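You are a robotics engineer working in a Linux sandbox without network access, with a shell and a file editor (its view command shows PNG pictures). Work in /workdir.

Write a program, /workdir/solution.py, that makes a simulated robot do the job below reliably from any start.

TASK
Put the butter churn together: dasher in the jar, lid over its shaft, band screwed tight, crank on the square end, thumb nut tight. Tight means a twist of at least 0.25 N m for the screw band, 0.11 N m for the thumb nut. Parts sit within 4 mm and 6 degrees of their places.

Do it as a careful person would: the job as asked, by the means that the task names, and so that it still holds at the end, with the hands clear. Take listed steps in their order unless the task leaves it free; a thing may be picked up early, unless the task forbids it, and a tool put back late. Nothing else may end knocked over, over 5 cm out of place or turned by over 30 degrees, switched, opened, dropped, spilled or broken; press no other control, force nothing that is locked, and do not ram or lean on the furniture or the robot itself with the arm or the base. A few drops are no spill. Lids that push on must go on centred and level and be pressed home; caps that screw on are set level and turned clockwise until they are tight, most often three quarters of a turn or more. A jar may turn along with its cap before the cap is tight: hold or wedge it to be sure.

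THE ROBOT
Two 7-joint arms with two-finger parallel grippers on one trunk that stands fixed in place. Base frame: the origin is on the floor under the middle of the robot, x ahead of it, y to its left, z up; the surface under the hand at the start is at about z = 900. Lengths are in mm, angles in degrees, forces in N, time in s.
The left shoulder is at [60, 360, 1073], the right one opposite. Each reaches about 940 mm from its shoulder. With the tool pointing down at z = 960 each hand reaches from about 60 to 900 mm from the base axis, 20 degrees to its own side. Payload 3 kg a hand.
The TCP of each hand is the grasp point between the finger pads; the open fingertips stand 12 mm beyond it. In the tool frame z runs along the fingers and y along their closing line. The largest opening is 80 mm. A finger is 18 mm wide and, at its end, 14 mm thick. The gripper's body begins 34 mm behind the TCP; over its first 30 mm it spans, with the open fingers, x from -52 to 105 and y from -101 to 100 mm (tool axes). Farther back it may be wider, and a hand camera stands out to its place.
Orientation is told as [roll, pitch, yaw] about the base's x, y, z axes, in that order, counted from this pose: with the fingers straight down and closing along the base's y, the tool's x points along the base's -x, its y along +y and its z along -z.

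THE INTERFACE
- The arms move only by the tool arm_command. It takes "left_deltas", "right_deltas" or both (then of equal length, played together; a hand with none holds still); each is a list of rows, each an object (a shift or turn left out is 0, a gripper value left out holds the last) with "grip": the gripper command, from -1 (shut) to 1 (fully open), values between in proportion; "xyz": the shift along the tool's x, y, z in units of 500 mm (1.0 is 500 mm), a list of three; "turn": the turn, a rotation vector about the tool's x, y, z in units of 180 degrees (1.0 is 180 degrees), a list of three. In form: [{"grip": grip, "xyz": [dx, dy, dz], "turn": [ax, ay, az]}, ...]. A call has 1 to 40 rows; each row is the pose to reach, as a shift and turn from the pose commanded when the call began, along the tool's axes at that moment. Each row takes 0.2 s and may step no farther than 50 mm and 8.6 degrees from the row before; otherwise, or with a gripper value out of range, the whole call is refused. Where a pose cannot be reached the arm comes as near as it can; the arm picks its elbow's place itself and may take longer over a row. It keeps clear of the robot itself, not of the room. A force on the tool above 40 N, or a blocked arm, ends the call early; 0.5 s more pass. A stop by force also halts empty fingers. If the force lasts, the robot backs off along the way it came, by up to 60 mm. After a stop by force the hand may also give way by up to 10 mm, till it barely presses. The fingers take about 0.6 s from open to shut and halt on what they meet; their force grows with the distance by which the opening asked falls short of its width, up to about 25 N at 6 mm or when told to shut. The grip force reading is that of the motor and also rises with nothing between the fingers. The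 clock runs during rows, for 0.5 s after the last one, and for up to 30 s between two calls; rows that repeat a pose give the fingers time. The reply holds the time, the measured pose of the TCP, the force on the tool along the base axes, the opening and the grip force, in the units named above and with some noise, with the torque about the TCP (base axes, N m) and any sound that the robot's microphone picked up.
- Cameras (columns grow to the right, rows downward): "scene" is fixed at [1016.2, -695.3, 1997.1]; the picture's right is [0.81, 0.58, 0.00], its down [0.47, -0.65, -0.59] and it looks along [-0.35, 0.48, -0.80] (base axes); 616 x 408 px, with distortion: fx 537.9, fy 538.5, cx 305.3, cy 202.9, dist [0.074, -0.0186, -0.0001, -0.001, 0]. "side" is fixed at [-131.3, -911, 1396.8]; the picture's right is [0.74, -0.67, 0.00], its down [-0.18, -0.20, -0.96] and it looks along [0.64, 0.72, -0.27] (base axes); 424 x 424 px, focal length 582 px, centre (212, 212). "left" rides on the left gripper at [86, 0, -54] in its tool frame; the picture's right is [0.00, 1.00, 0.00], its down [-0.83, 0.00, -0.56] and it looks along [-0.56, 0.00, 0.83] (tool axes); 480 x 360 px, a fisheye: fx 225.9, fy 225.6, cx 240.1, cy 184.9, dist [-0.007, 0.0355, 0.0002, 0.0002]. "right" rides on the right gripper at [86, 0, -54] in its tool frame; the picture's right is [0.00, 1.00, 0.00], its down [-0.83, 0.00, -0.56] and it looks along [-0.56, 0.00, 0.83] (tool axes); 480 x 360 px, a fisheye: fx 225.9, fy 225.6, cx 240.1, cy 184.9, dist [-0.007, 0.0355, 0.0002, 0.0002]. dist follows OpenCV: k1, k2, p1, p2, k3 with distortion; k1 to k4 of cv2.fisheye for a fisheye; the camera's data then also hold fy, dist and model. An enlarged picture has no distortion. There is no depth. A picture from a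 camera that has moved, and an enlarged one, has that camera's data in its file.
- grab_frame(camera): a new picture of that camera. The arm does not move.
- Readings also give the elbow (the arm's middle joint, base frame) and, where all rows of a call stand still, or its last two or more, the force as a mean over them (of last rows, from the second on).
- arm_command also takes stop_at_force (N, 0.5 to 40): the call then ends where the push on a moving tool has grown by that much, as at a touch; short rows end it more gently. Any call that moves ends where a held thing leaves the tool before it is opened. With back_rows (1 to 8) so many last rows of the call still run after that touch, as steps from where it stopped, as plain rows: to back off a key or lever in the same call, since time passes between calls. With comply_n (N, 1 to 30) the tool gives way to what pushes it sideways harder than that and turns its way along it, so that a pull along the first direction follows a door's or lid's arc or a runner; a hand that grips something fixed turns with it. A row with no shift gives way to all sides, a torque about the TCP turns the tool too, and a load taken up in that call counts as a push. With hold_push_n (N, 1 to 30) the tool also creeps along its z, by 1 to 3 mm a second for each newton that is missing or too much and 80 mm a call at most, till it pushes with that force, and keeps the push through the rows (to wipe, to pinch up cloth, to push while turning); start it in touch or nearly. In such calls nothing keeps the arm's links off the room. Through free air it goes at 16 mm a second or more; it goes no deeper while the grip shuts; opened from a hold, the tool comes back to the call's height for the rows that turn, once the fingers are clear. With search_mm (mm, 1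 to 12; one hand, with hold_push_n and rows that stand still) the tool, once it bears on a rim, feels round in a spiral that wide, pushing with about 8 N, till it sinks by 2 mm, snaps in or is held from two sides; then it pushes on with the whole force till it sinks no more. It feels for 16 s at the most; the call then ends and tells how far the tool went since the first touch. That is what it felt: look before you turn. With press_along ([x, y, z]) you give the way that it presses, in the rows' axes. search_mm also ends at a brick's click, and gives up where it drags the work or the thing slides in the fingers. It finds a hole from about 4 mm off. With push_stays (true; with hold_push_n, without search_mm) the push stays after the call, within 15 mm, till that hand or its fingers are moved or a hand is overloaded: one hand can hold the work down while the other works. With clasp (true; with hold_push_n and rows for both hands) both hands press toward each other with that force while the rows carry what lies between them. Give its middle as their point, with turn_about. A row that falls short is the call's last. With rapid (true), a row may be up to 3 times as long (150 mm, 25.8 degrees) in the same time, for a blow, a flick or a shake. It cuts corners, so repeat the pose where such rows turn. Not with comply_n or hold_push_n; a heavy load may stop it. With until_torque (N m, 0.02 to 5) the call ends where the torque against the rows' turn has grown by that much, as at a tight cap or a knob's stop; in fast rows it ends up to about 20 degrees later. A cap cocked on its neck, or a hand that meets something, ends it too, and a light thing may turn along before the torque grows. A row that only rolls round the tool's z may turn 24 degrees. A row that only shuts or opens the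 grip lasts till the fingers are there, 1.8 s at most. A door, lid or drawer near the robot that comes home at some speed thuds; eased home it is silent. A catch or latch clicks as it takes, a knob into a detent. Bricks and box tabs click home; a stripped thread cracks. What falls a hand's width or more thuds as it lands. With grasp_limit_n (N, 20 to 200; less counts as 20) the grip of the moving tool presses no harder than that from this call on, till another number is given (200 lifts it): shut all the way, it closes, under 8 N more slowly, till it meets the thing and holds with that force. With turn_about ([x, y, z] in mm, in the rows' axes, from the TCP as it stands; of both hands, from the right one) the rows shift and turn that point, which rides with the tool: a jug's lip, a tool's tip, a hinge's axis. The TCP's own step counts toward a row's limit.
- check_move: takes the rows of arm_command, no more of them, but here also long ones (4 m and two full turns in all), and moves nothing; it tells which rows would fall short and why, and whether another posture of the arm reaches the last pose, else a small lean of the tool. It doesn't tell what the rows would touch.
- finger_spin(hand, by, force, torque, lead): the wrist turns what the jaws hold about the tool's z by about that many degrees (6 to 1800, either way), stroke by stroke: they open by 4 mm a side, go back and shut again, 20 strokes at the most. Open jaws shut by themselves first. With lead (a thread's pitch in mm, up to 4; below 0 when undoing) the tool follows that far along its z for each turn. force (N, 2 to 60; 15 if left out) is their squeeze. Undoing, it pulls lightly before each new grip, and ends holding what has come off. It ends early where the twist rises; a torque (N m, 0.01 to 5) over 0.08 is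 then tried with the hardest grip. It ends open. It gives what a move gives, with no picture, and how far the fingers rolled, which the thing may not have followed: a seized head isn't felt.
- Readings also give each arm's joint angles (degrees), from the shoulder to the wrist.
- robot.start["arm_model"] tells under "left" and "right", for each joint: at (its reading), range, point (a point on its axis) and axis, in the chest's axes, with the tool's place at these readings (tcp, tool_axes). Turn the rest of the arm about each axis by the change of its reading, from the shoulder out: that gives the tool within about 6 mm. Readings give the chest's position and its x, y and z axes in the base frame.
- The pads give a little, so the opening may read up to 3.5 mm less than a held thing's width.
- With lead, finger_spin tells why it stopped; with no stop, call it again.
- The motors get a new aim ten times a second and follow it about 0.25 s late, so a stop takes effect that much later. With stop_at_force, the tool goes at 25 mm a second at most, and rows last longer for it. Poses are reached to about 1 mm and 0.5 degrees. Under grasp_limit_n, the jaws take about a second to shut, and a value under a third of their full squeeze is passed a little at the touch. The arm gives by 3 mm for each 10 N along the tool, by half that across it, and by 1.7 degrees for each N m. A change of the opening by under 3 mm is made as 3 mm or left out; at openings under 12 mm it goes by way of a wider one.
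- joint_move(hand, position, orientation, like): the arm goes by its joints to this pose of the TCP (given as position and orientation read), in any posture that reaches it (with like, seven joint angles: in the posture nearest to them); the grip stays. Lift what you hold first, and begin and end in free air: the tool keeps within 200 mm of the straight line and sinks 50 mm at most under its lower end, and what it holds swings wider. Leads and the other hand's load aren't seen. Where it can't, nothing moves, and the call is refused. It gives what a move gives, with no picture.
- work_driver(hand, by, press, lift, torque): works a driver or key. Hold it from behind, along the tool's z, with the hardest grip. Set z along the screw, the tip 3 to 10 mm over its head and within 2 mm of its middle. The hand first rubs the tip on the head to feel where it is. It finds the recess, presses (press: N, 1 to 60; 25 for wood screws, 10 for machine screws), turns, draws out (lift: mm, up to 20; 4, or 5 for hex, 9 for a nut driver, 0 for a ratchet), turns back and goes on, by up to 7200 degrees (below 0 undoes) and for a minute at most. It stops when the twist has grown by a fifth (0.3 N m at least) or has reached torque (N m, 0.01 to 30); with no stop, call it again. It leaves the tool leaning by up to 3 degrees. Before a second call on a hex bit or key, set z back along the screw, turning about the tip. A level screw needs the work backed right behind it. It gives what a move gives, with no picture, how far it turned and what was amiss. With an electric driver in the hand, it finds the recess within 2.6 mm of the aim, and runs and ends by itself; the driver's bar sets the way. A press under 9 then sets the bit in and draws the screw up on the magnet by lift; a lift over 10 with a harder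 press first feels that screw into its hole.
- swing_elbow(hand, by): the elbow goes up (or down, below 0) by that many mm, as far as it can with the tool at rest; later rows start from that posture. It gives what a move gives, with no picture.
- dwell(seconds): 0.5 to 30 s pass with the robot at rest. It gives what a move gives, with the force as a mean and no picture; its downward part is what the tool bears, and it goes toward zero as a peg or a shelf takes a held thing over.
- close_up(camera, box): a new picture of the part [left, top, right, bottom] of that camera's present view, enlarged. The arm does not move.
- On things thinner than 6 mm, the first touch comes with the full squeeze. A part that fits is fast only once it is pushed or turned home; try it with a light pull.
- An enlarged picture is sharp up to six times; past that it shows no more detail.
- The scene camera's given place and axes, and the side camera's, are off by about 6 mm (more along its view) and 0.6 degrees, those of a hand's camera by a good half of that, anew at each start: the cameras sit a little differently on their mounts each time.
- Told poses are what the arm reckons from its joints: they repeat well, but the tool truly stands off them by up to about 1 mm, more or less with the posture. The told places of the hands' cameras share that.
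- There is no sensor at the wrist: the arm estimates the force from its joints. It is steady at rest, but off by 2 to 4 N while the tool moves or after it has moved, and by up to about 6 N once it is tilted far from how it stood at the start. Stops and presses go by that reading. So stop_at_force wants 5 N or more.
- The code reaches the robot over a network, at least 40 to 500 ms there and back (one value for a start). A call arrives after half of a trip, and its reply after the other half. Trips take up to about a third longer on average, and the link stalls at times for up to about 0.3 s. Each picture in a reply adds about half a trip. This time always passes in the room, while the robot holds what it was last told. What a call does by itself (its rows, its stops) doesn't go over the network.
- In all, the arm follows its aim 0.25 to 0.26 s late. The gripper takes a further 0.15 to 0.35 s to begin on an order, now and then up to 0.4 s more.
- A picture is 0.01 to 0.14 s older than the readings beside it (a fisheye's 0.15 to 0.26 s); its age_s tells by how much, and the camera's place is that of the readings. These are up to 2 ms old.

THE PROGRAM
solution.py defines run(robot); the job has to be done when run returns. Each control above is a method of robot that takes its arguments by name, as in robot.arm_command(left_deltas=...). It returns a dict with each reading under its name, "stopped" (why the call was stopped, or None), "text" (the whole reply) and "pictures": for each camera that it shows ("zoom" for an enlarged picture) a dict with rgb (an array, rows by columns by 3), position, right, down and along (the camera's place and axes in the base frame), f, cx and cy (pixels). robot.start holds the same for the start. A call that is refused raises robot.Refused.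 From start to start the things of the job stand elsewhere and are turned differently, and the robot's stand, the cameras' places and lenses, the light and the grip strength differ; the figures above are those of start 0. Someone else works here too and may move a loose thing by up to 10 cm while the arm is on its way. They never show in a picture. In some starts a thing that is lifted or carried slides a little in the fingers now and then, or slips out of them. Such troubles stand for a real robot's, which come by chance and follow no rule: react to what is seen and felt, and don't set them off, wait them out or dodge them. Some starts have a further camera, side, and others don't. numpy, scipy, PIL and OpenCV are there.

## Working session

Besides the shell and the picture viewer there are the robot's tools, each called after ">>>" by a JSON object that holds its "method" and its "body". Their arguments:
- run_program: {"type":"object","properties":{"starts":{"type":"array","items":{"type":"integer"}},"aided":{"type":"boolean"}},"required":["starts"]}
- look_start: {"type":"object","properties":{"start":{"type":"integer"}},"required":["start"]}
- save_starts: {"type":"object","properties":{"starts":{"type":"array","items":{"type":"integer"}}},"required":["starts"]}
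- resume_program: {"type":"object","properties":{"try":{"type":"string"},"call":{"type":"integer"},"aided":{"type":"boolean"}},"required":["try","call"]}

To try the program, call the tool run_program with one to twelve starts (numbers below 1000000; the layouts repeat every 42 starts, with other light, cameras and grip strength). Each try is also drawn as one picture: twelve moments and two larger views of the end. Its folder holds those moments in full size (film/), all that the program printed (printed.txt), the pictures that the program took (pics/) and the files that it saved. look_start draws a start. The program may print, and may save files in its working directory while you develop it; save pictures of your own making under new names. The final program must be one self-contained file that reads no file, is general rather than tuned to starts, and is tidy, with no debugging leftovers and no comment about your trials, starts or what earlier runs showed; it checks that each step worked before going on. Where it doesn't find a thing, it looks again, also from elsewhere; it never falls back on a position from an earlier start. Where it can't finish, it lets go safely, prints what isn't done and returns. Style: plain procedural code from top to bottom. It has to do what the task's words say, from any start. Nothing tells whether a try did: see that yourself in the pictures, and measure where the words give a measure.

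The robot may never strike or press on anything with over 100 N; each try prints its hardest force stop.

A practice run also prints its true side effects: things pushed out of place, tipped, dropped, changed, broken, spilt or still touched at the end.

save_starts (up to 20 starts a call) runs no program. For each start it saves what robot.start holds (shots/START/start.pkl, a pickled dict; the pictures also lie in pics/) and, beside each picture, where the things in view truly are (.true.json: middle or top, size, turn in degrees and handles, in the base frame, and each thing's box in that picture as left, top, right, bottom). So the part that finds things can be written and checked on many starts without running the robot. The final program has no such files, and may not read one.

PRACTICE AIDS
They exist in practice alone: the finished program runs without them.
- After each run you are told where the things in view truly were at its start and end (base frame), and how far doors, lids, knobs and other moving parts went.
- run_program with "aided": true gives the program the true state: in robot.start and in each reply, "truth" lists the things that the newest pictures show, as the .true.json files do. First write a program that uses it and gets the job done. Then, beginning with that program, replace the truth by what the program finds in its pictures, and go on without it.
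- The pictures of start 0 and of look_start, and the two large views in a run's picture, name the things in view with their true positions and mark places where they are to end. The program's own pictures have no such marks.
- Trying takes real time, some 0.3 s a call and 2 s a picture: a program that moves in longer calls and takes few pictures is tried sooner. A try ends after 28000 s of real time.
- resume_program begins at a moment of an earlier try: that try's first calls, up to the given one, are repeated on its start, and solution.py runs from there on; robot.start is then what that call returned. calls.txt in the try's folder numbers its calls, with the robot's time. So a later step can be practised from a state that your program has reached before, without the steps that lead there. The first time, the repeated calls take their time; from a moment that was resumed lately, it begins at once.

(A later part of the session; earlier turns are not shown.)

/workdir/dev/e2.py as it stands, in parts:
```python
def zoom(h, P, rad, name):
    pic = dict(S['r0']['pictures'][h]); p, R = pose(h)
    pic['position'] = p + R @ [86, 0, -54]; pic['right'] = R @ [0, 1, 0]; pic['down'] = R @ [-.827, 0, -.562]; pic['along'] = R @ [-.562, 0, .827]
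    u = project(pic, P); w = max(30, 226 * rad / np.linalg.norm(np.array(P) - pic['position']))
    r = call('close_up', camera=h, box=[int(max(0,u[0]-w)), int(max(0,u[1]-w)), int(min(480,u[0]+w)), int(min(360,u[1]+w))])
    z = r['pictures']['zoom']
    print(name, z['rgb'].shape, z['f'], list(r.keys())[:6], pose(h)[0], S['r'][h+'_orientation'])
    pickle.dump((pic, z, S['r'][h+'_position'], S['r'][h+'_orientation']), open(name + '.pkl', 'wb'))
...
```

View /workdir/v/m1.png

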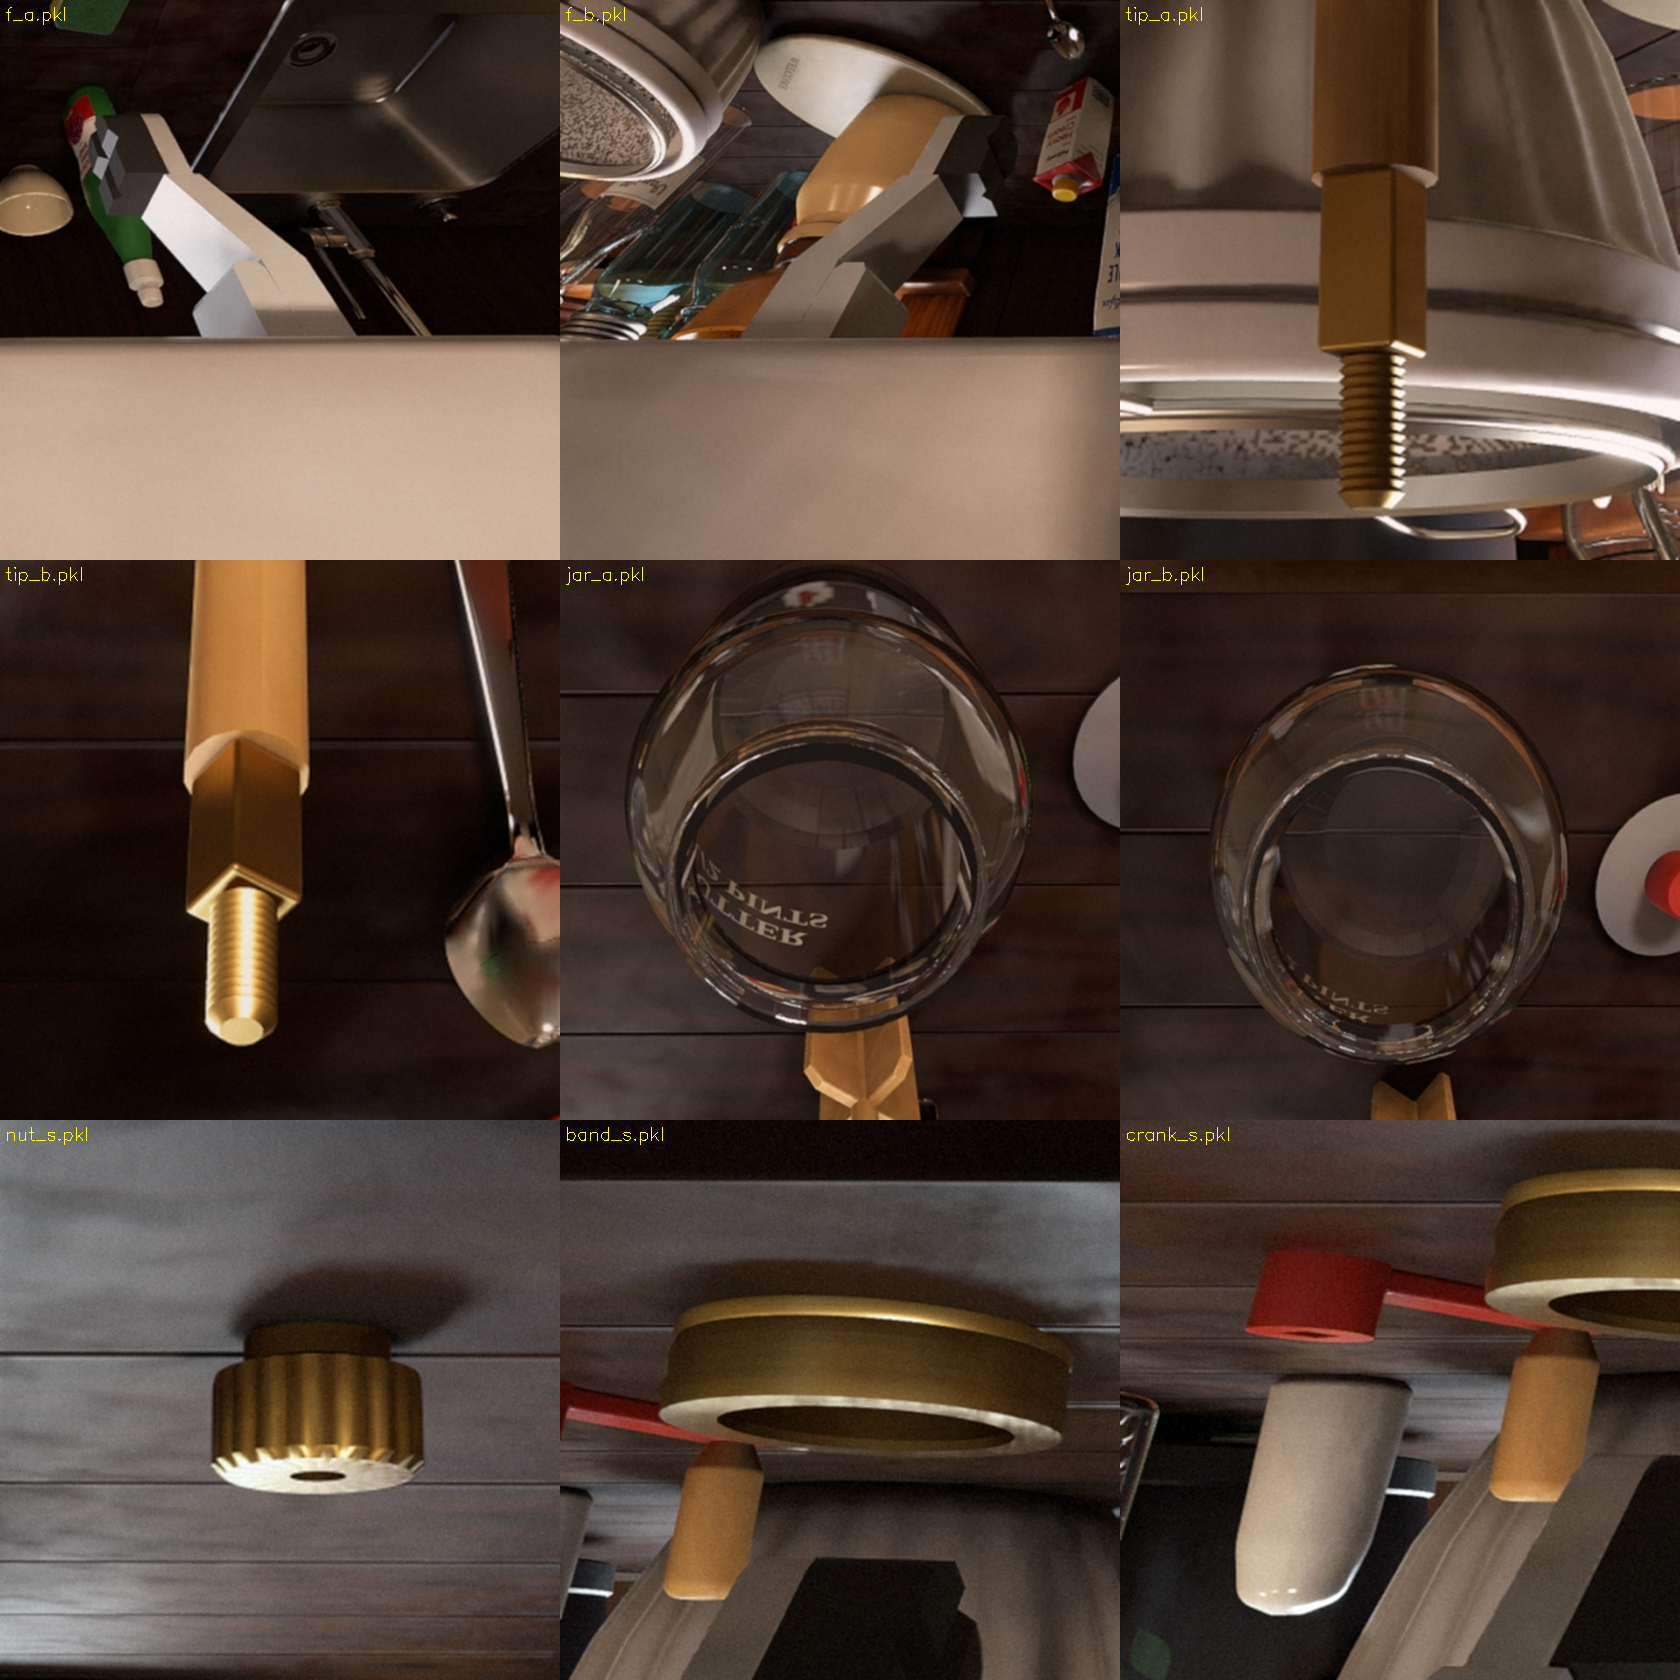

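View /workdir/v/m2.png

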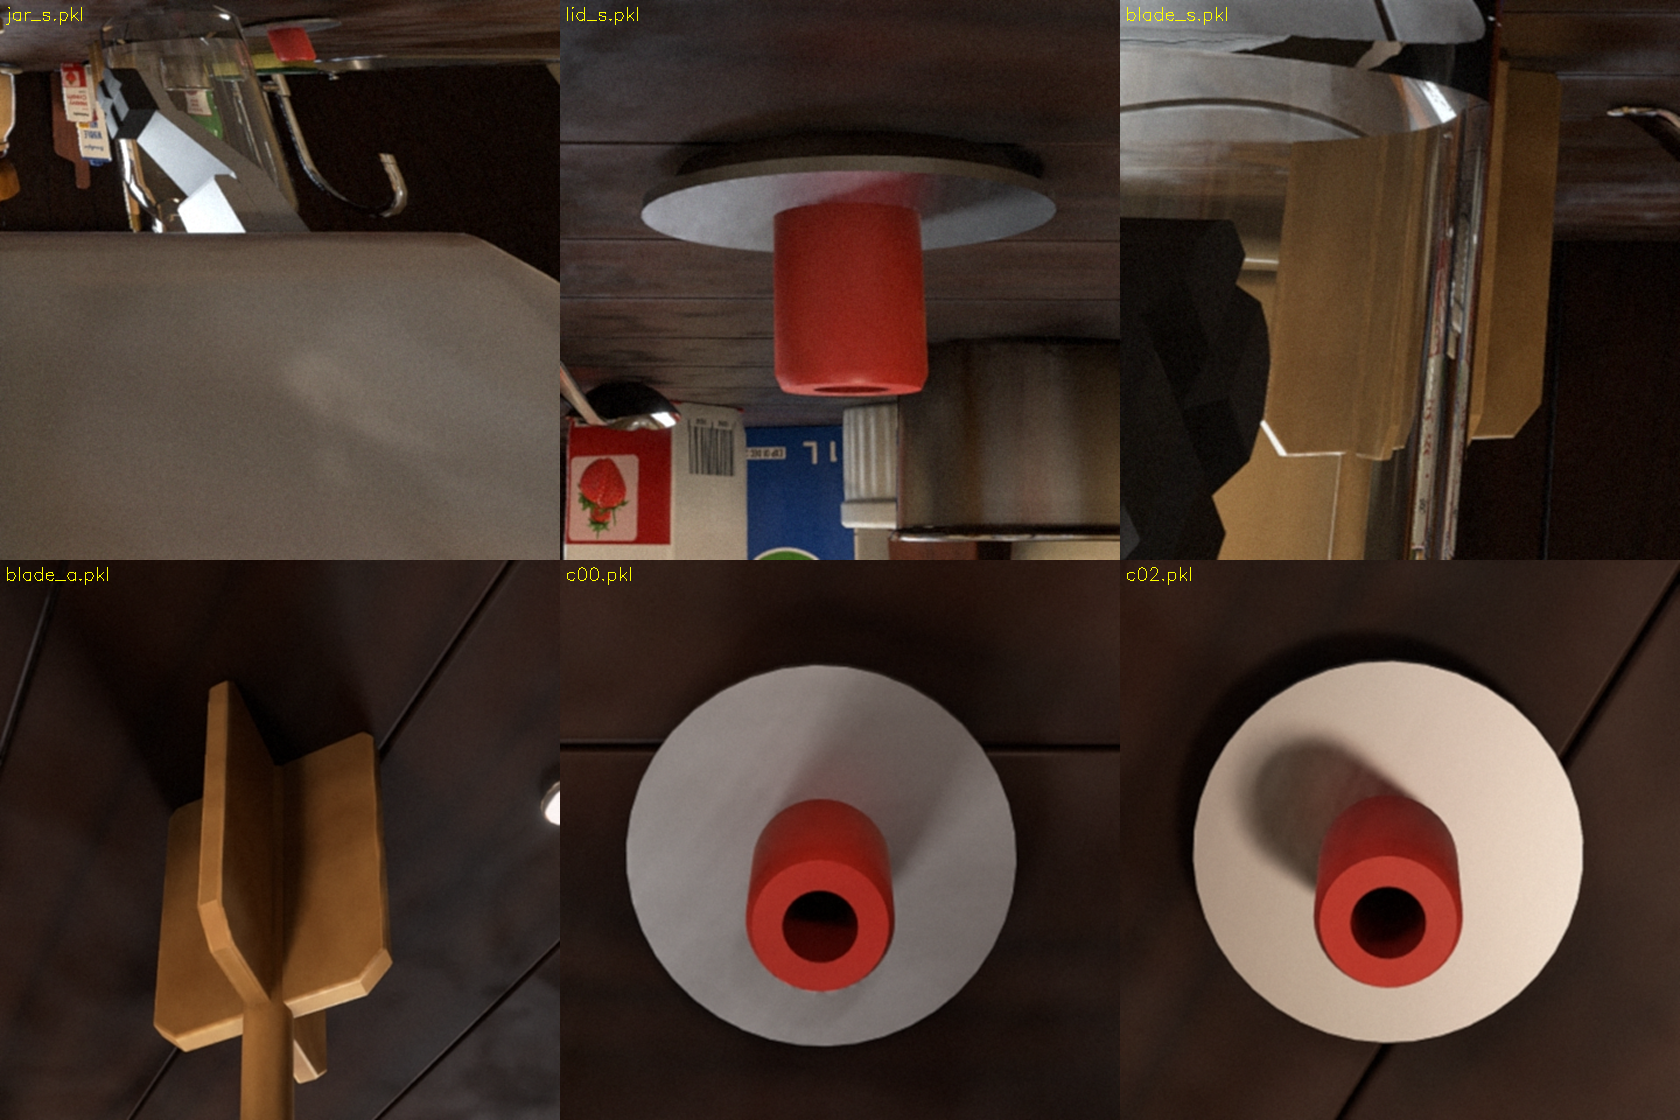

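```bash
cd /workdir; cat > dev/geo.py <<'E'
import cv2
import numpy as np
from scipy import ndimage
from scipy.spatial.transform import Rotation

# ---------------------------------------------------------------- poses

DOWN = np.diag([-1.0, 1.0, -1.0])


def pose(p=(0, 0, 0), R=None):
    T = np.eye(4)
    T[:3, 3] = p
    if R is not None:
        T[:3, :3] = R
    return T


def spin(axis, degrees):
    return Rotation.from_euler(axis, degrees, degrees=True).as_matrix()


def inv(T):
    return pose(-T[:3, :3].T @ T[:3, 3], T[:3, :3].T)


def apply(T, points):
    return np.asarray(points, float) @ T[:3, :3].T + T[:3, 3]


def nudged(T, d):
    """T shifted by d[:3] mm and turned about its own origin by d[3:] degrees (outer axes)."""
    return pose(T[:3, 3] + d[:3], Rotation.from_rotvec(d[3:6], degrees=True).as_matrix() @ T[:3, :3])


def gap(A, B):
    """The nudge that takes A to B."""
    return np.r_[B[:3, 3] - A[:3, 3], Rotation.from_matrix(B[:3, :3] @ A[:3, :3].T).as_rotvec(degrees=True)]


def raised(T, dz):
    return pose(T[:3, 3] + [0, 0, dz], T[:3, :3])


def tilt_of(T):
    return np.degrees(np.arccos(np.clip(T[2, 2], -1, 1)))


def yaw_of(T):
    return np.degrees(np.arctan2(T[1, 0], T[0, 0]))


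def unit(v):
    return v / np.maximum(np.linalg.norm(v, axis=-1, keepdims=True), 1e-9)
E
cat > dev/t_cal.py <<'E'
import sys,pickle; sys.path.insert(0,'dev')
from geo import *
from scipy.optimize import least_squares
def load(f):
    z=pickle.load(open(f,'rb'))[1]
    R=np.array([z['right'],z['down'],z['along']]).T
    U,_,V=np.linalg.svd(R)
    return dict(T=pose(z['position'],U@V),f=z['f'],cx=z['cx'],cy=z['cy'],rgb=z['rgb'])
def proj(v,P,C=np.eye(4)):
    q=apply(inv(v['T']@C),P); return q[...,:2]/q[...,2:]*v['f']+[v['cx'],v['cy']]
def edge_ring(v,c0,r0,rng,gamma):
    im=cv2.GaussianBlur((v['rgb']/255.).astype(np.float32)**gamma,(0,0),0.8)
    a=np.radians(np.arange(0,360,3)); d=np.stack([np.cos(a),np.sin(a)],1)
    t=np.arange(-rng,rng,0.25)
    P=c0+d[:,None]*(r0[:,None,None] if np.ndim(r0) else r0)+d[:,None]*t[None,:,None]
    pr=cv2.remap(im,P[...,0].astype(np.float32),P[...,1].astype(np.float32),cv2.INTER_CUBIC)
    g=np.linalg.norm(ndimage.gaussian_filter1d(pr,3,axis=1,order=1),axis=2)
    k=g.argmax(1); return P[np.arange(len(a)),k]
if __name__=='__main__':
  vs=[load(f'runs/004_start20/c{i:02d}.pkl') for i in range(12)]
  for gamma in (1,2.2):
    E=[]
    for v in vs:
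        g=v['rgb'].astype(float); m=((g.sum(2)>220)|(g[...,0]>2*g[...,1])&(g[...,0]>100)).astype(np.uint8)
        n,l,st,_=cv2.connectedComponentsWithStats(m); m=(l==1+st[1:,4].argmax()).astype(np.uint8)
        c=max(cv2.findContours(m,0,1)[0],key=len)[:,0].astype(np.float32)
        (cx,cy),(w,h),an=cv2.fitEllipse(c)
        a=np.radians(np.arange(0,360,3)-an); r=1/np.sqrt((np.cos(a)/(w/2))**2+(np.sin(a)/(h/2))**2)
        E.append(edge_ring(v,np.array([cx,cy]),r,7,gamma))
    def res(x,idx=range(12),split=False):
        C=nudged(np.eye(4),x[:6]); out=[]
        for i in idx:
            v=vs[i]; T=v['T']@C; e=E[i]
            d=np.c_[(e-[v['cx'],v['cy']])/v['f'],np.ones(len(e))]@T[:3,:3].T
            P=T[:3,3]+d*((x[8]-T[2,3])/d[:,2])[:,None]
            out.append(P[:,:2]-x[6:8] if split else np.linalg.norm(P[:,:2]-x[6:8],axis=1)-x[9])
        return out if split else np.concatenate(out)
    s=least_squares(res,[0,0,0,0,0,0,550,129,906,31],loss='cauchy',f_scale=0.1)
    print(gamma,np.round(s.x,3),np.median(abs(s.fun)))
    for i,P in enumerate(res(s.x,split=True)):
        q=least_squares(lambda c:np.linalg.norm(P-c[:2],axis=1)-c[2],[0,0,31],loss='cauchy',f_scale=0.05)
        print(i,np.round(q.x,3),np.round(np.median(abs(q.fun)),3))
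E
python3 dev/t_cal.py
```

```text
1 [ 1.56700e+00 -3.71800e+00 -3.62500e+00 -1.30000e-01  3.57000e-01
 -7.40000e-02  5.49839e+02  1.27376e+02  9.06657e+02  3.07980e+01] 0.09329535398749655
0 [ 7.4000e-02 -2.4000e-02  3.0828e+01] 0.025
1 [ 2.6900e-01 -2.3000e-02  3.0842e+01] 0.026
2 [-0.039 -0.203 30.803] 0.024
3 [-0.64   0.322 30.776] 0.032
4 [-1.7000e-02  2.9000e-02  3.0792e+01] 0.023
5 [-0.038  0.037 30.76 ] 0.021
6 [-0.231  0.239 30.76 ] 0.023
7 [ 7.0000e-03 -4.0000e-02  3.0785e+01] 0.028
8 [6.0000e-03 2.7000e-02 3.0794e+01] 0.022
9 [1.2000e-02 2.1800e-01 3.0841e+01] 0.021
10 [ 0.062 -0.251 30.699] 0.143
11 [ 0.057 -0.907 30.153] 0.267
2.2 [ 1.58700e+00 -3.72400e+00 -3.58200e+00 -1.29000e-01  3.54000e-01
 -7.60000e-02  5.49828e+02  1.27382e+02  9.06660e+02  3.07120e+01] 0.09857793243171109
0 [ 6.7000e-02 -2.3000e-02  3.0738e+01] 0.021
1 [ 2.6400e-01 -3.0000e-02  3.0757e+01] 0.025
2 [-2.9000e-02 -2.1600e-01  3.0718e+01] 0.024
3 [-0.639  0.308 30.685] 0.03
4 [-2.000e-02  3.100e-02  3.071e+01] 0.019
5 [-0.042  0.044 30.675] 0.023
6 [-0.229  0.24  30.673] 0.026
7 [ 7.0000e-03 -4.6000e-02  3.0685e+01] 0.028
8 [9.0000e-03 2.5000e-02 3.0712e+01] 0.022
9 [1.0000e-02 2.2700e-01 3.0758e+01] 0.022
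10 [ 0.079 -0.237 30.625] 0.142
11 [-0.088 -0.907 30.068] 0.287
```

```bash
cd /workdir; cat > dev/shapes.py <<'E'


# ---------------------------------------------------------------- shapes of the parts
# A shape is a list of pieces in the part's own frame (z up its axis, origin at its foot):
#   ('round', x, y, radius, z0, z1, edges)       a solid cylinder; edges from top, bottom and sides
#   ('block', x, y, half_x, half_y, z0, z1, edges)  a solid box
#   ('ring', x, y, radius, z) and ('line', corners)  lines that hide nothing


def square(half, z):
    return ('line', [(half, half, z), (-half, half, z), (-half, -half, z), (half, -half, z), (half, half, z)])


def paddle(along_x):
    """The outline of two opposite blades of the dasher."""
    rim = [(6, 0), (23, 0), (25.5, 2.5), (25.5, 67), (20, 73), (6, 73)]
    return [('line', [(s * a, b, z) if along_x else (b, s * a, z) for a, z in rim]) for s in (1, -1) for b in (2.5, -2.5)]


TIP = [('round', 0, 0, 3.0, 183.5, 196.5, 's'), ('ring', 0, 0, 1.8, 197.5), ('block', 0, 0, 3.4, 3.4, 168.5, 183.5, 'ts')]
SHAPES = {
    'jar': [('ring', 0, 0, 27.8, 150), ('ring', 0, 0, 31.0, 150), ('ring', 0, 0, 47, 110), ('round', 0, 0, 47, 10, 110, 's')],
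    'dasher': TIP + [('round', 0, 0, 5.0, 73, 168.5, 'ts'), ('block', 0, 0, 23, 2.3, 0, 68, ''), ('block', 0, 0, 2.3, 23, 0, 68, '')] + paddle(True) + paddle(False),
    'lid': [('round', 0, 0, 30.8, 4.4, 6.4, 't'), ('round', 0, 0, 11, 6.4, 31.5, 'bs'), ('ring', 0, 0, 10.2, 32), ('ring', 0, 0, 5.5, 32)],
    'band': [('round', 0, 0, 33.8, 2, 16, 'ts'), ('ring', 0, 0, 25, 16), ('ring', 0, 0, 34.3, 0.5)],
    'crank': [('round', 0, 0, 9.5, 0, 12, 'tbs'), square(3.6, 12), ('line', [(9, 6, 7), (48, 6, 7)]), ('line', [(9, -6, 7), (48, -6, 7)]),
              ('round', 56, 0, 8, 12, 40, 's')],
    'nut': [('round', 0, 0, 10.3, 4, 13.5, 'tbs'), ('ring', 0, 0, 2.6, 14), ('round', 0, 0, 7.2, 0, 4, 'bs')],
}


def outline(shape, eye, step):
    """Points along the edges of a shape as they are seen from eye, with their directions and their piece's number."""
    points, ways, pieces = [], [], []

    def add(p, t, k):
        points.append(p), ways.append(t), pieces.append(np.full(len(p), k))

    def line(a, b, k):
        a, b = np.array(a, float), np.array(b, float)
        n = max(2, int(np.linalg.norm(b - a) / step))
        add(a + (np.arange(n)[:, None] + 0.5) / n * (b - a), np.tile(unit(b - a), (n, 1)), k)

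    def ring(x, y, r, z, k):
        a = np.linspace(0, 2 * np.pi, max(8, int(2 * np.pi * r / step)), endpoint=False)
        add(np.c_[x + r * np.cos(a), y + r * np.sin(a), 0 * a + z], np.c_[-np.sin(a), np.cos(a), 0 * a], k)

    for k, (kind, *d) in enumerate(shape):
        if kind == 'ring':
            ring(*d, k)
        elif kind == 'line':
            for a, b in zip(d[0], d[0][1:]):
                line(a, b, k)
        elif kind == 'round':
            x, y, r, z0, z1, edges = d
            for z in [z1] * ('t' in edges) + [z0] * ('b' in edges):
                ring(x, y, r, z, k + (0.1 if z == z1 else 0.2))
            far = np.hypot(eye[0] - x, eye[1] - y)
            if 's' in edges and far > 1.2 * r:
                for s in (1, -1):
                    a = np.arctan2(eye[1] - y, eye[0] - x) + s * np.arccos(r / far)
                    ends = [(x + r * np.cos(a), y + r * np.sin(a), z) for z in (z0, z1)[::s]]
                    line(*ends, k + 0.3)
        else:
            x, y, hx, hy, z0, z1, edges = d
            corners = [(x + hx, y + hy), (x - hx, y + hy), (x - hx, y - hy), (x + hx, y - hy)]
            for a, b in zip(corners, corners[1:] + corners[:1]):
                for z in [z1] * ('t' in edges) + [z0] * ('b' in edges):
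                    line(a + (z,), b + (z,), k + (0.1 if z == z1 else 0.2))
                if 's' in edges:
                    line(a + (z0,), a + (z1,), k + 0.3)
    return np.vstack(points), np.vstack(ways), np.concatenate(pieces)


def hidden(points, eye, shape, grow=-0.15):
    """Which points lie behind a solid piece of the shape."""
    ray = eye - points
    ray = np.where(abs(ray) < 1e-9, 1e-9, ray)
    out = np.zeros(len(points), bool)
    for kind, *d in shape:
        if kind == 'round':
            x, y, r, z0, z1, _ = d
            t = np.sort(np.c_[z0 - grow - points[:, 2], z1 + grow - points[:, 2]] / ray[:, 2:], 1)
            lo, hi = np.maximum(t[:, 0], 0), np.minimum(t[:, 1], 1)
            p = points[:, :2] - (x, y)
            t = np.clip(-(p * ray[:, :2]).sum(1) / (ray[:, :2] ** 2).sum(1), lo, hi)
            out |= (lo < hi) & (np.linalg.norm(p + t[:, None] * ray[:, :2], axis=1) < r + grow)
        elif kind == 'block':
            x, y, hx, hy, z0, z1, _ = d
            a = (np.array([x - hx, y - hy, z0]) - grow - points) / ray
            b = (np.array([x + hx, y + hy, z1]) + grow - points) / ray
            out |= np.maximum(np.minimum(a, b).max(1), 0) < np.minimum(np.maximum(a, b).min(1), 1)
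    return out


def gripper_shape(width):
    """What of the gripper stands in its own camera's view, in the tool frame."""
    shape = [('block', 0, 0, 26, 101, -100, -35, '')]
    for s in (1, -1):
        shape += [('block', 0, s * (width / 2 + 7), 9, 7, -9, 12, ''), ('block', 0, s * (width / 2 + 13), 10, 10, -22, -4, ''),
                  ('block', 0, s * (width / 2 + 17), 11, 11, -36, -20, '')]
    return shape
E
cat > dev/vision.py <<'E'


# ---------------------------------------------------------------- fitting shapes to pictures


def make_view(picture, mount=np.eye(4), blockers=()):
    """A picture with its camera's pose (corrected by mount) and the shapes that hide parts of it."""
    u, _, v = np.linalg.svd(np.array([picture['right'], picture['down'], picture['along']]).T)
    told = pose(picture['position'], u @ v)
    return {'told': told, 'T': told @ mount, 'f': np.array([picture['f'], picture.get('fy', picture['f'])]),
            'c': np.array([picture['cx'], picture['cy']]), 'model': picture.get('model'), 'dist': picture.get('dist'),
            'rgb': picture['rgb'], 'tone': np.log(picture['rgb'].astype(np.float32) + 40), 'blockers': list(blockers), 'slopes': {}}


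def project(view, points):
    q = apply(inv(view['T']), points)
    if view['model'] == 'fisheye':
        r = np.hypot(q[..., :1], q[..., 1:2]) + 1e-9
        t, k = np.arctan2(r, q[..., 2:]), view['dist']
        flat = q[..., :2] / r * t * (1 + k[0] * t ** 2 + k[1] * t ** 4 + k[2] * t ** 6 + k[3] * t ** 8)
    else:
        flat = q[..., :2] / np.maximum(q[..., 2:], 1.0)
        if view['model'] == 'radial':
            r2 = np.minimum((flat ** 2).sum(-1, keepdims=True), 1.5)
            flat = flat * (1 + view['dist'][0] * r2 + view['dist'][1] * r2 ** 2)
    return flat * view['f'] + view['c']


def in_picture(view, uv, border=3):
    h, w = view['rgb'].shape[:2]
    inside = (uv[..., 0] > border) & (uv[..., 0] < w - border) & (uv[..., 1] > border) & (uv[..., 1] < h - border)
    if view['model'] == 'fisheye':
        inside &= np.linalg.norm(uv - view['c'], axis=-1) < 0.5 * w
    return inside


def unblocked(view, points):
    clear = np.ones(len(points), bool)
    for shape, T in view['blockers']:
        clear &= ~hidden(apply(inv(T), points), apply(inv(T), view['T'][:3, 3]), shape, 0.8)
    return clear


def sample(image, uv):
    flat = uv.reshape(-1, 2).astype(np.float32)
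    padded = np.zeros((-(-len(flat) // 1024) * 1024, 2), np.float32)
    padded[:len(flat)] = flat
    out = cv2.remap(image, padded.reshape(-1, 1024, 2), None, cv2.INTER_LINEAR, borderMode=cv2.BORDER_REPLICATE)
    return out.reshape((-1,) + image.shape[2:])[:len(flat)].reshape(uv.shape[:-1] + image.shape[2:])


def pixels_per_mm(view, point):
    return np.linalg.norm(project(view, point + view['T'][:3, 0]) - project(view, point))


def visible_edges(view, shape, T, step):
    """The edge points of a shape at T that the view shows: in the shape's frame, with their normals in the picture."""
    eye = apply(inv(T), view['T'][:3, 3])
    points, ways, pieces = outline(shape, eye, step)
    uv = project(view, apply(T, points))
    along = project(view, apply(T, points + 0.1 * ways)) - uv
    keep = ~hidden(points, eye, shape) & unblocked(view, apply(T, points)) & in_picture(view, uv)
    return points[keep], unit(along[keep]) @ [[0, -1], [1, 0]], pieces[keep]


def edge_strength(view, uv, normals, blur):
    """How clearly an edge with these normals passes through the pixels uv, from 0 to 1."""
    blur = round(max(blur, 0.7), 1)
    if blur not in view['slopes']:
        soft = cv2.GaussianBlur(view['tone'], (0, 0), blur)
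        gx, gy = (cv2.Sobel(soft, cv2.CV_32F, dx, 1 - dx, scale=blur / 8) for dx in (1, 0))
        view['slopes'][blur] = np.dstack([(gx * gx).sum(2), (gx * gy).sum(2), (gy * gy).sum(2)])
    xx, xy, yy = np.moveaxis(sample(view['slopes'][blur], uv), -1, 0)
    nx, ny = normals[..., 0], normals[..., 1]
    across = xx * nx * nx + 2 * xy * nx * ny + yy * ny * ny
    return np.maximum(across - 2 * (xx + yy - across), 0) / (xx + yy + 0.06 ** 2) * in_picture(view, uv)


def search(views, shape, T, shifts, grain, turns=(0,)):
    """The best pose among T shifted by each of shifts and turned about its axis by each of turns, with its score."""
    best = (T, -1.0)
    for turn in turns:
        turned = T @ pose(R=spin('z', turn))
        total, count = np.zeros(len(shifts)), 1e-9
        for view in views:
            points, normals, _ = visible_edges(view, shape, turned, max(2.0 * grain, 1.5))
            if len(points):
                uv = project(view, apply(turned, points) + shifts[:, None])
                total += edge_strength(view, uv, normals, 0.6 * grain * pixels_per_mm(view, apply(turned, points.mean(0)))).sum(1)
                count += len(points)
        if total.max() / count > best[1]:
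            best = (nudged(turned, np.r_[shifts[total.argmax()], 0, 0, 0]), total.max() / count)
    return best


def grid(reach, grain):
    """Shifts on a lattice that reaches so far along x, y and z."""
    axes = [np.arange(-int(r / grain), int(r / grain) + 1) * grain for r in reach]
    return np.stack(np.meshgrid(*axes), -1).reshape(-1, 3).astype(float)


def nearest_edges(view, uv, normals, window):
    """How far along its normal the picture's edge lies from each point (pixels), and how clear it is."""
    steps = np.arange(-2 * (int(window) + 4), 2 * (int(window) + 4) + 1) / 2
    beside = normals @ [[0, 1], [-1, 0]]
    strip = uv[:, None, None] + normals[:, None, None] * steps[:, None, None] + beside[:, None, None] * np.arange(-2, 3)[:, None]
    profile = sample(view['tone'], strip).mean(2)
    slope = np.linalg.norm(ndimage.gaussian_filter1d(profile, 2.0, axis=1, order=1, mode='nearest'), axis=2) * 2
    peak = np.zeros(slope.shape, bool)
    peak[:, 1:-1] = (slope[:, 1:-1] >= slope[:, :-2]) & (slope[:, 1:-1] > slope[:, 2:]) & (abs(steps[1:-1]) <= window)
    k = np.clip((peak * np.sqrt(slope) * np.exp(-(steps / window) ** 2)).argmax(1), 1, len(steps) - 2)
    a, b, c = (slope[np.arange(len(k)), k + j] for j in (-1, 0, 1))
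    found = peak[np.arange(len(k)), k]
    offset = steps[k] + 0.25 * np.clip((a - c) / np.minimum(a - 2 * b + c, -1e-9), -1, 1)
    return offset, found * b ** 2 / (b ** 2 + 0.04 ** 2)


def fit(views, shape, T, doubt, reach=2.0, prior=None, step=1.0):
    """Move a shape from T until its edges lie on the pictures' edges.

    doubt gives the standard deviations (mm, degrees) by which it may be off prior. Returns the pose and the share of
    its visible edges that the pictures bear out.
    """
    prior = T if prior is None else prior
    support = 0.0
    for window in np.geomspace(reach, 0.3, 8):
        rows, misses, weights, borne = [], [], [], []
        for view in views:
            points, normals, _ = visible_edges(view, shape, T, step)
            if len(points) < 5:
                continue
            scale = pixels_per_mm(view, apply(T, points.mean(0)))
            uv = project(view, apply(T, points))
            span = max(window * scale, 2.5)
            offset, clear = nearest_edges(view, uv, normals, span)
            moved = [project(view, apply(nudged(T, 0.01 * e), points)) - uv for e in np.eye(6)]
            rows.append(np.stack([(m * normals).sum(1) for m in moved], 1) * 100 / span)
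            misses.append(offset / span), weights.append(clear), borne.append(clear * (abs(offset) < 0.7 * span))
        if not rows:
            return T, 0.0
        J, miss, weight = np.vstack(rows), np.concatenate(misses), np.concatenate(weights)
        stiff = np.diag(1 / np.maximum(doubt, 1e-3) ** 2)
        d = np.zeros(6)
        for _ in range(4):
            w = weight / (1 + ((miss - J @ d) / 0.3) ** 2)
            d = np.linalg.solve(J.T @ (w[:, None] * J) + stiff, J.T @ (w * miss) + stiff @ gap(T, prior))
        T, support = nudged(T, d), np.concatenate(borne).mean()
    return T, support
E
cat > dev/dbg.py <<'E'
import sys,pickle,glob,json,os
exec(''.join(open('/workdir/dev/'+f+'.py').read() for f in ['geo','shapes','vision']))
def draw(view,items,size=560,step=1.0):
    im=view['rgb'][:,:,::-1].copy(); s=size/max(im.shape[:2]); im=cv2.resize(im,None,fx=s,fy=s,interpolation=cv2.INTER_CUBIC)
    for shape,T in items:
        p,n,k=visible_edges(view,shape,T,step)
        if not len(p): continue
        for u in project(view,apply(T,p)):
            cv2.circle(im,tuple(np.round(((u+.5)*s-.5)*16).astype(int)),14,(0,255,0),-1,cv2.LINE_AA,4)
    c=np.zeros((size,size,3),np.uint8); c[:im.shape[0],:im.shape[1]]=im[:size,:size]
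    return c
def sheet(ims,name,n=3):
    ims=list(ims); n=min(n,len(ims))
    while len(ims)%n: ims.append(np.zeros_like(ims[0]))
    cv2.imwrite(name,np.vstack([np.hstack(ims[i:i+n]) for i in range(0,len(ims),n)]))
def groups(view,shape,T,win=0.8):
    p,n,k=visible_edges(view,shape,T,0.7); sc=pixels_per_mm(view,apply(T,p.mean(0)))
    o,c=nearest_edges(view,project(view,apply(T,p)),n,win*sc)
    return ' '.join(f"{g:.1f}:{np.median(o[(k==g)&(c>.3)])/sc:+.2f}({(c[k==g]>.3).mean():.1f})" for g in np.unique(k) if ((k==g)&(c>.3)).sum()>2)
np.set_printoptions(suppress=True,precision=2,linewidth=170)
E
cat > dev/t1.py <<'E'
exec(open('dev/dbg.py').read())
from scipy.optimize import least_squares
vs=[make_view(pickle.load(open(f'runs/004_start20/c{i:02d}.pkl','rb'))[1]) for i in range(12)]
Q=[];ims=[]
for v in vs:
    T,s=search([v],SHAPES['lid'],pose([550,129,900]),grid([12,12,0],1.5),1.5)
    T,su=fit([v],SHAPES['lid'],T,[10,10,10,1,1,0])
    Q.append(apply(inv(v['told']),apply(T,[0,0,6.4])))
    print(T[:3,3],round(tilt_of(T),2),round(s,2),round(su,2),groups(v,SHAPES['lid'],T)); ims.append(draw(v,[(SHAPES['lid'],T)]))
def res(x):
    C=nudged(np.eye(4),x[:6]); o=[]
    for v,q in zip(vs,Q):
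        e=apply(inv(v['told']@C),x[6:9])-q*(1+x[9]/100); u=unit(q); o.append(np.r_[e-u*(e@u),0.3*(e@u)])
    return np.r_[np.concatenate(o),x[:3]/30,x[3:6]/3]
s=least_squares(res,[0,0,0,0,0,0,550,129,906,0]); print(s.x); print(s.fun[:48].reshape(-1,4))
pickle.dump(nudged(np.eye(4),s.x[:6]),open('dev/C20.pkl','wb'))
sheet(ims[9:],'v/m1.png')
E
python3 dev/t1.py
```

```text
[554.38 124.19 899.33] 0.36 0.95 0.94 0.1:-0.01(1.0) 1.2:+0.08(1.0) 1.3:+0.11(1.0) 2.0:+0.12(1.0) 3.0:+0.05(1.0)
[555.04 129.58 899.51] 0.37 0.95 0.93 0.1:-0.01(1.0) 1.2:+0.08(1.0) 1.3:+0.08(1.0) 2.0:+0.14(1.0) 3.0:+0.03(1.0)
[550.3  132.65 899.25] 0.4 0.94 0.94 0.1:-0.01(1.0) 1.2:+0.09(1.0) 1.3:+0.09(1.0) 2.0:+0.10(1.0) 3.0:+0.06(1.0)
[547.5  133.   898.97] 0.38 0.89 0.95 0.1:-0.01(1.0) 1.2:+0.06(1.0) 1.3:+0.13(1.0) 2.0:+0.11(1.0) 3.0:+0.06(1.0)
[554.84 129.78 899.04] 0.35 0.95 0.93 0.1:-0.02(1.0) 1.2:+0.09(1.0) 1.3:+0.08(1.0) 2.0:+0.14(1.0) 3.0:+0.03(1.0)
[554.44 124.25 898.84] 0.35 0.94 0.95 0.1:-0.01(1.0) 1.2:+0.08(1.0) 1.3:+0.12(1.0) 2.0:+0.14(1.0) 3.0:+0.06(1.0)
[549.19 122.05 898.91] 0.31 0.95 0.95 0.1:-0.01(1.0) 1.2:+0.08(1.0) 1.3:+0.10(1.0) 2.0:+0.11(1.0) 3.0:+0.05(1.0)
[554.11 123.78 899.37] 0.26 0.93 0.97 0.1:-0.02(1.0) 1.2:+0.10(1.0) 1.3:+0.15(1.0) 2.0:+0.10(1.0) 3.0:+0.08(1.0)
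[554.33 124.64 899.8 ] 0.29 0.97 0.95 0.1:+0.01(1.0) 1.2:+0.02(1.0) 2.0:-0.05(1.0) 3.0:+0.11(1.0)
[553.9  124.5  899.77] 0.47 0.94 0.94 0.1:-0.02(1.0) 1.2:+0.07(1.0) 1.3:+0.11(1.0) 2.0:+0.12(1.0) 3.0:+0.04(1.0)
[554.41 124.05 901.  ] 0.69 0.88 0.96 0.1:-0.05(1.0) 1.2:+0.07(1.0) 1.3:+0.11(1.0) 2.0:+0.06(1.0) 3.0:+0.10(1.0)
[554.27 124.53 899.35] 0.58 0.89 0.93 0.1:-0.03(1.0) 1.2:+0.04(1.0) 1.3:+0.12(1.0) 2.0:+0.06(1.0) 3.0:+0.08(1.0)
[  1.97  -3.62  -3.62  -0.08   0.28  -0.06 549.72 127.41 906.42   0.09]
[[-0.   -0.11 -0.03  0.04]
 [ 0.31 -0.05 -0.01  0.1 ]
 [-0.1   0.31  0.08  0.06]
 [-0.13 -0.46 -0.12 -0.11]
 [ 0.04  0.03  0.01 -0.03]
 [-0.07 -0.01 -0.   -0.1 ]
 [-0.08  0.27  0.07 -0.05]
 [ 0.1   0.02  0.01  0.05]
 [-0.1  -0.01 -0.01  0.15]
 [-0.15 -0.   -0.05  0.13]
 [ 0.12  0.01  0.04 -0.29]
 [ 0.06 -0.    0.01  0.04]]
```

```bash
cd /workdir; cat > dev/t2.py <<'E'
exec(open('dev/dbg.py').read())
C=pickle.load(open('dev/C20.pkl','rb'))
L=lambda n,C=np.eye(4),run='004_start20':make_view(pickle.load(open(f'runs/{run}/{n}.pkl','rb'))[1],C)
def ray(v,u,w,s=560/480):
    d=v['T'][:3,:3]@np.r_[((np.array([u,w])+.5)/s-.5-v['c'])/v['f'],1]; return v['T'][:3,3],d
ims=[]
a,b,c=L('tip_a',C),L('tip_b',C),L('blade_a',C)
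sh=[('round',0,0,5,73,168.5,'s')]
T,s=search([a,b],sh,pose([661,23,900]),grid([5,5,0],.5),.5); T,s=fit([a,b],sh,T,[5,5,0,0,0,0]); print(T[:3,3],s,groups(a,sh,T),groups(b,sh,T))
def onaxis(v,u,w,X):
    o,d=ray(v,u,w); t=(X[:2]-o[:2])@d[:2]/(d[:2]@d[:2]); p=o+t*d; return p[2]-900,np.linalg.norm(p[:2]-X[:2])
for u,w in [(1312-1120,178),(1438-1120,182),(1320-1120,345),(1425-1120,351),(1342-1120,494),(1404-1120,496),(1353-1120,507),(1392-1120,508),(1340-1120,400),(1404-1120,400)]: print(onaxis(a,u,w,T[:3,3]))
T=pose(T[:3,3],spin('z',143))
for v in (a,b,c): ims.append(draw(v,[(SHAPES['dasher'],T)]))
for n in ('jar_a','jar_b'):
    v=L(n,C); ims.append(draw(v,[(SHAPES['jar'],pose([536.8,11.6,900]))],step=3))
v=L('lid_s'); T,s=search([v],SHAPES['lid'],pose([550,129,900]),grid([0,12,12],1),1); T,s=fit([v],SHAPES['lid'],T,[10,10,10,1,1,0]); ims.append(draw(v,[(SHAPES['lid']+[('ring',0,0,27,0),('ring',0,0,27,4.4),('ring',0,0,30.8,4.4)],T)])); print(groups(v,SHAPES['lid'],T))
sheet(ims,'v/m1.png')
E
python3 dev/t2.py
```

```text
[661.24  22.19 900.  ] 0.9794061 0.3:-0.03(1.0) 0.3:-0.05(1.0)
(np.float64(172.03798327490586), np.float64(4.941663899023984))
(np.float64(172.3005335342516), np.float64(5.027346974043809))
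(np.float64(184.89007760954473), np.float64(3.9838743926582474))
(np.float64(185.31519684040586), np.float64(4.022862100356316))
(np.float64(195.59899422174362), np.float64(2.08993438222013))
(np.float64(195.74022889731054), np.float64(2.490620474235574))
(np.float64(196.50143307244116), np.float64(1.2619588062319078))
(np.float64(196.57242350213505), np.float64(1.6116777533729494))
(np.float64(188.91381099135742), np.float64(2.3774292644264405))
(np.float64(188.90637483636942), np.float64(2.4454735515208768))
0.1:-0.09(1.0) 1.2:+0.05(1.0) 1.3:-0.09(1.0) 2.0:+0.01(1.0) 3.0:+0.06(1.0)
```

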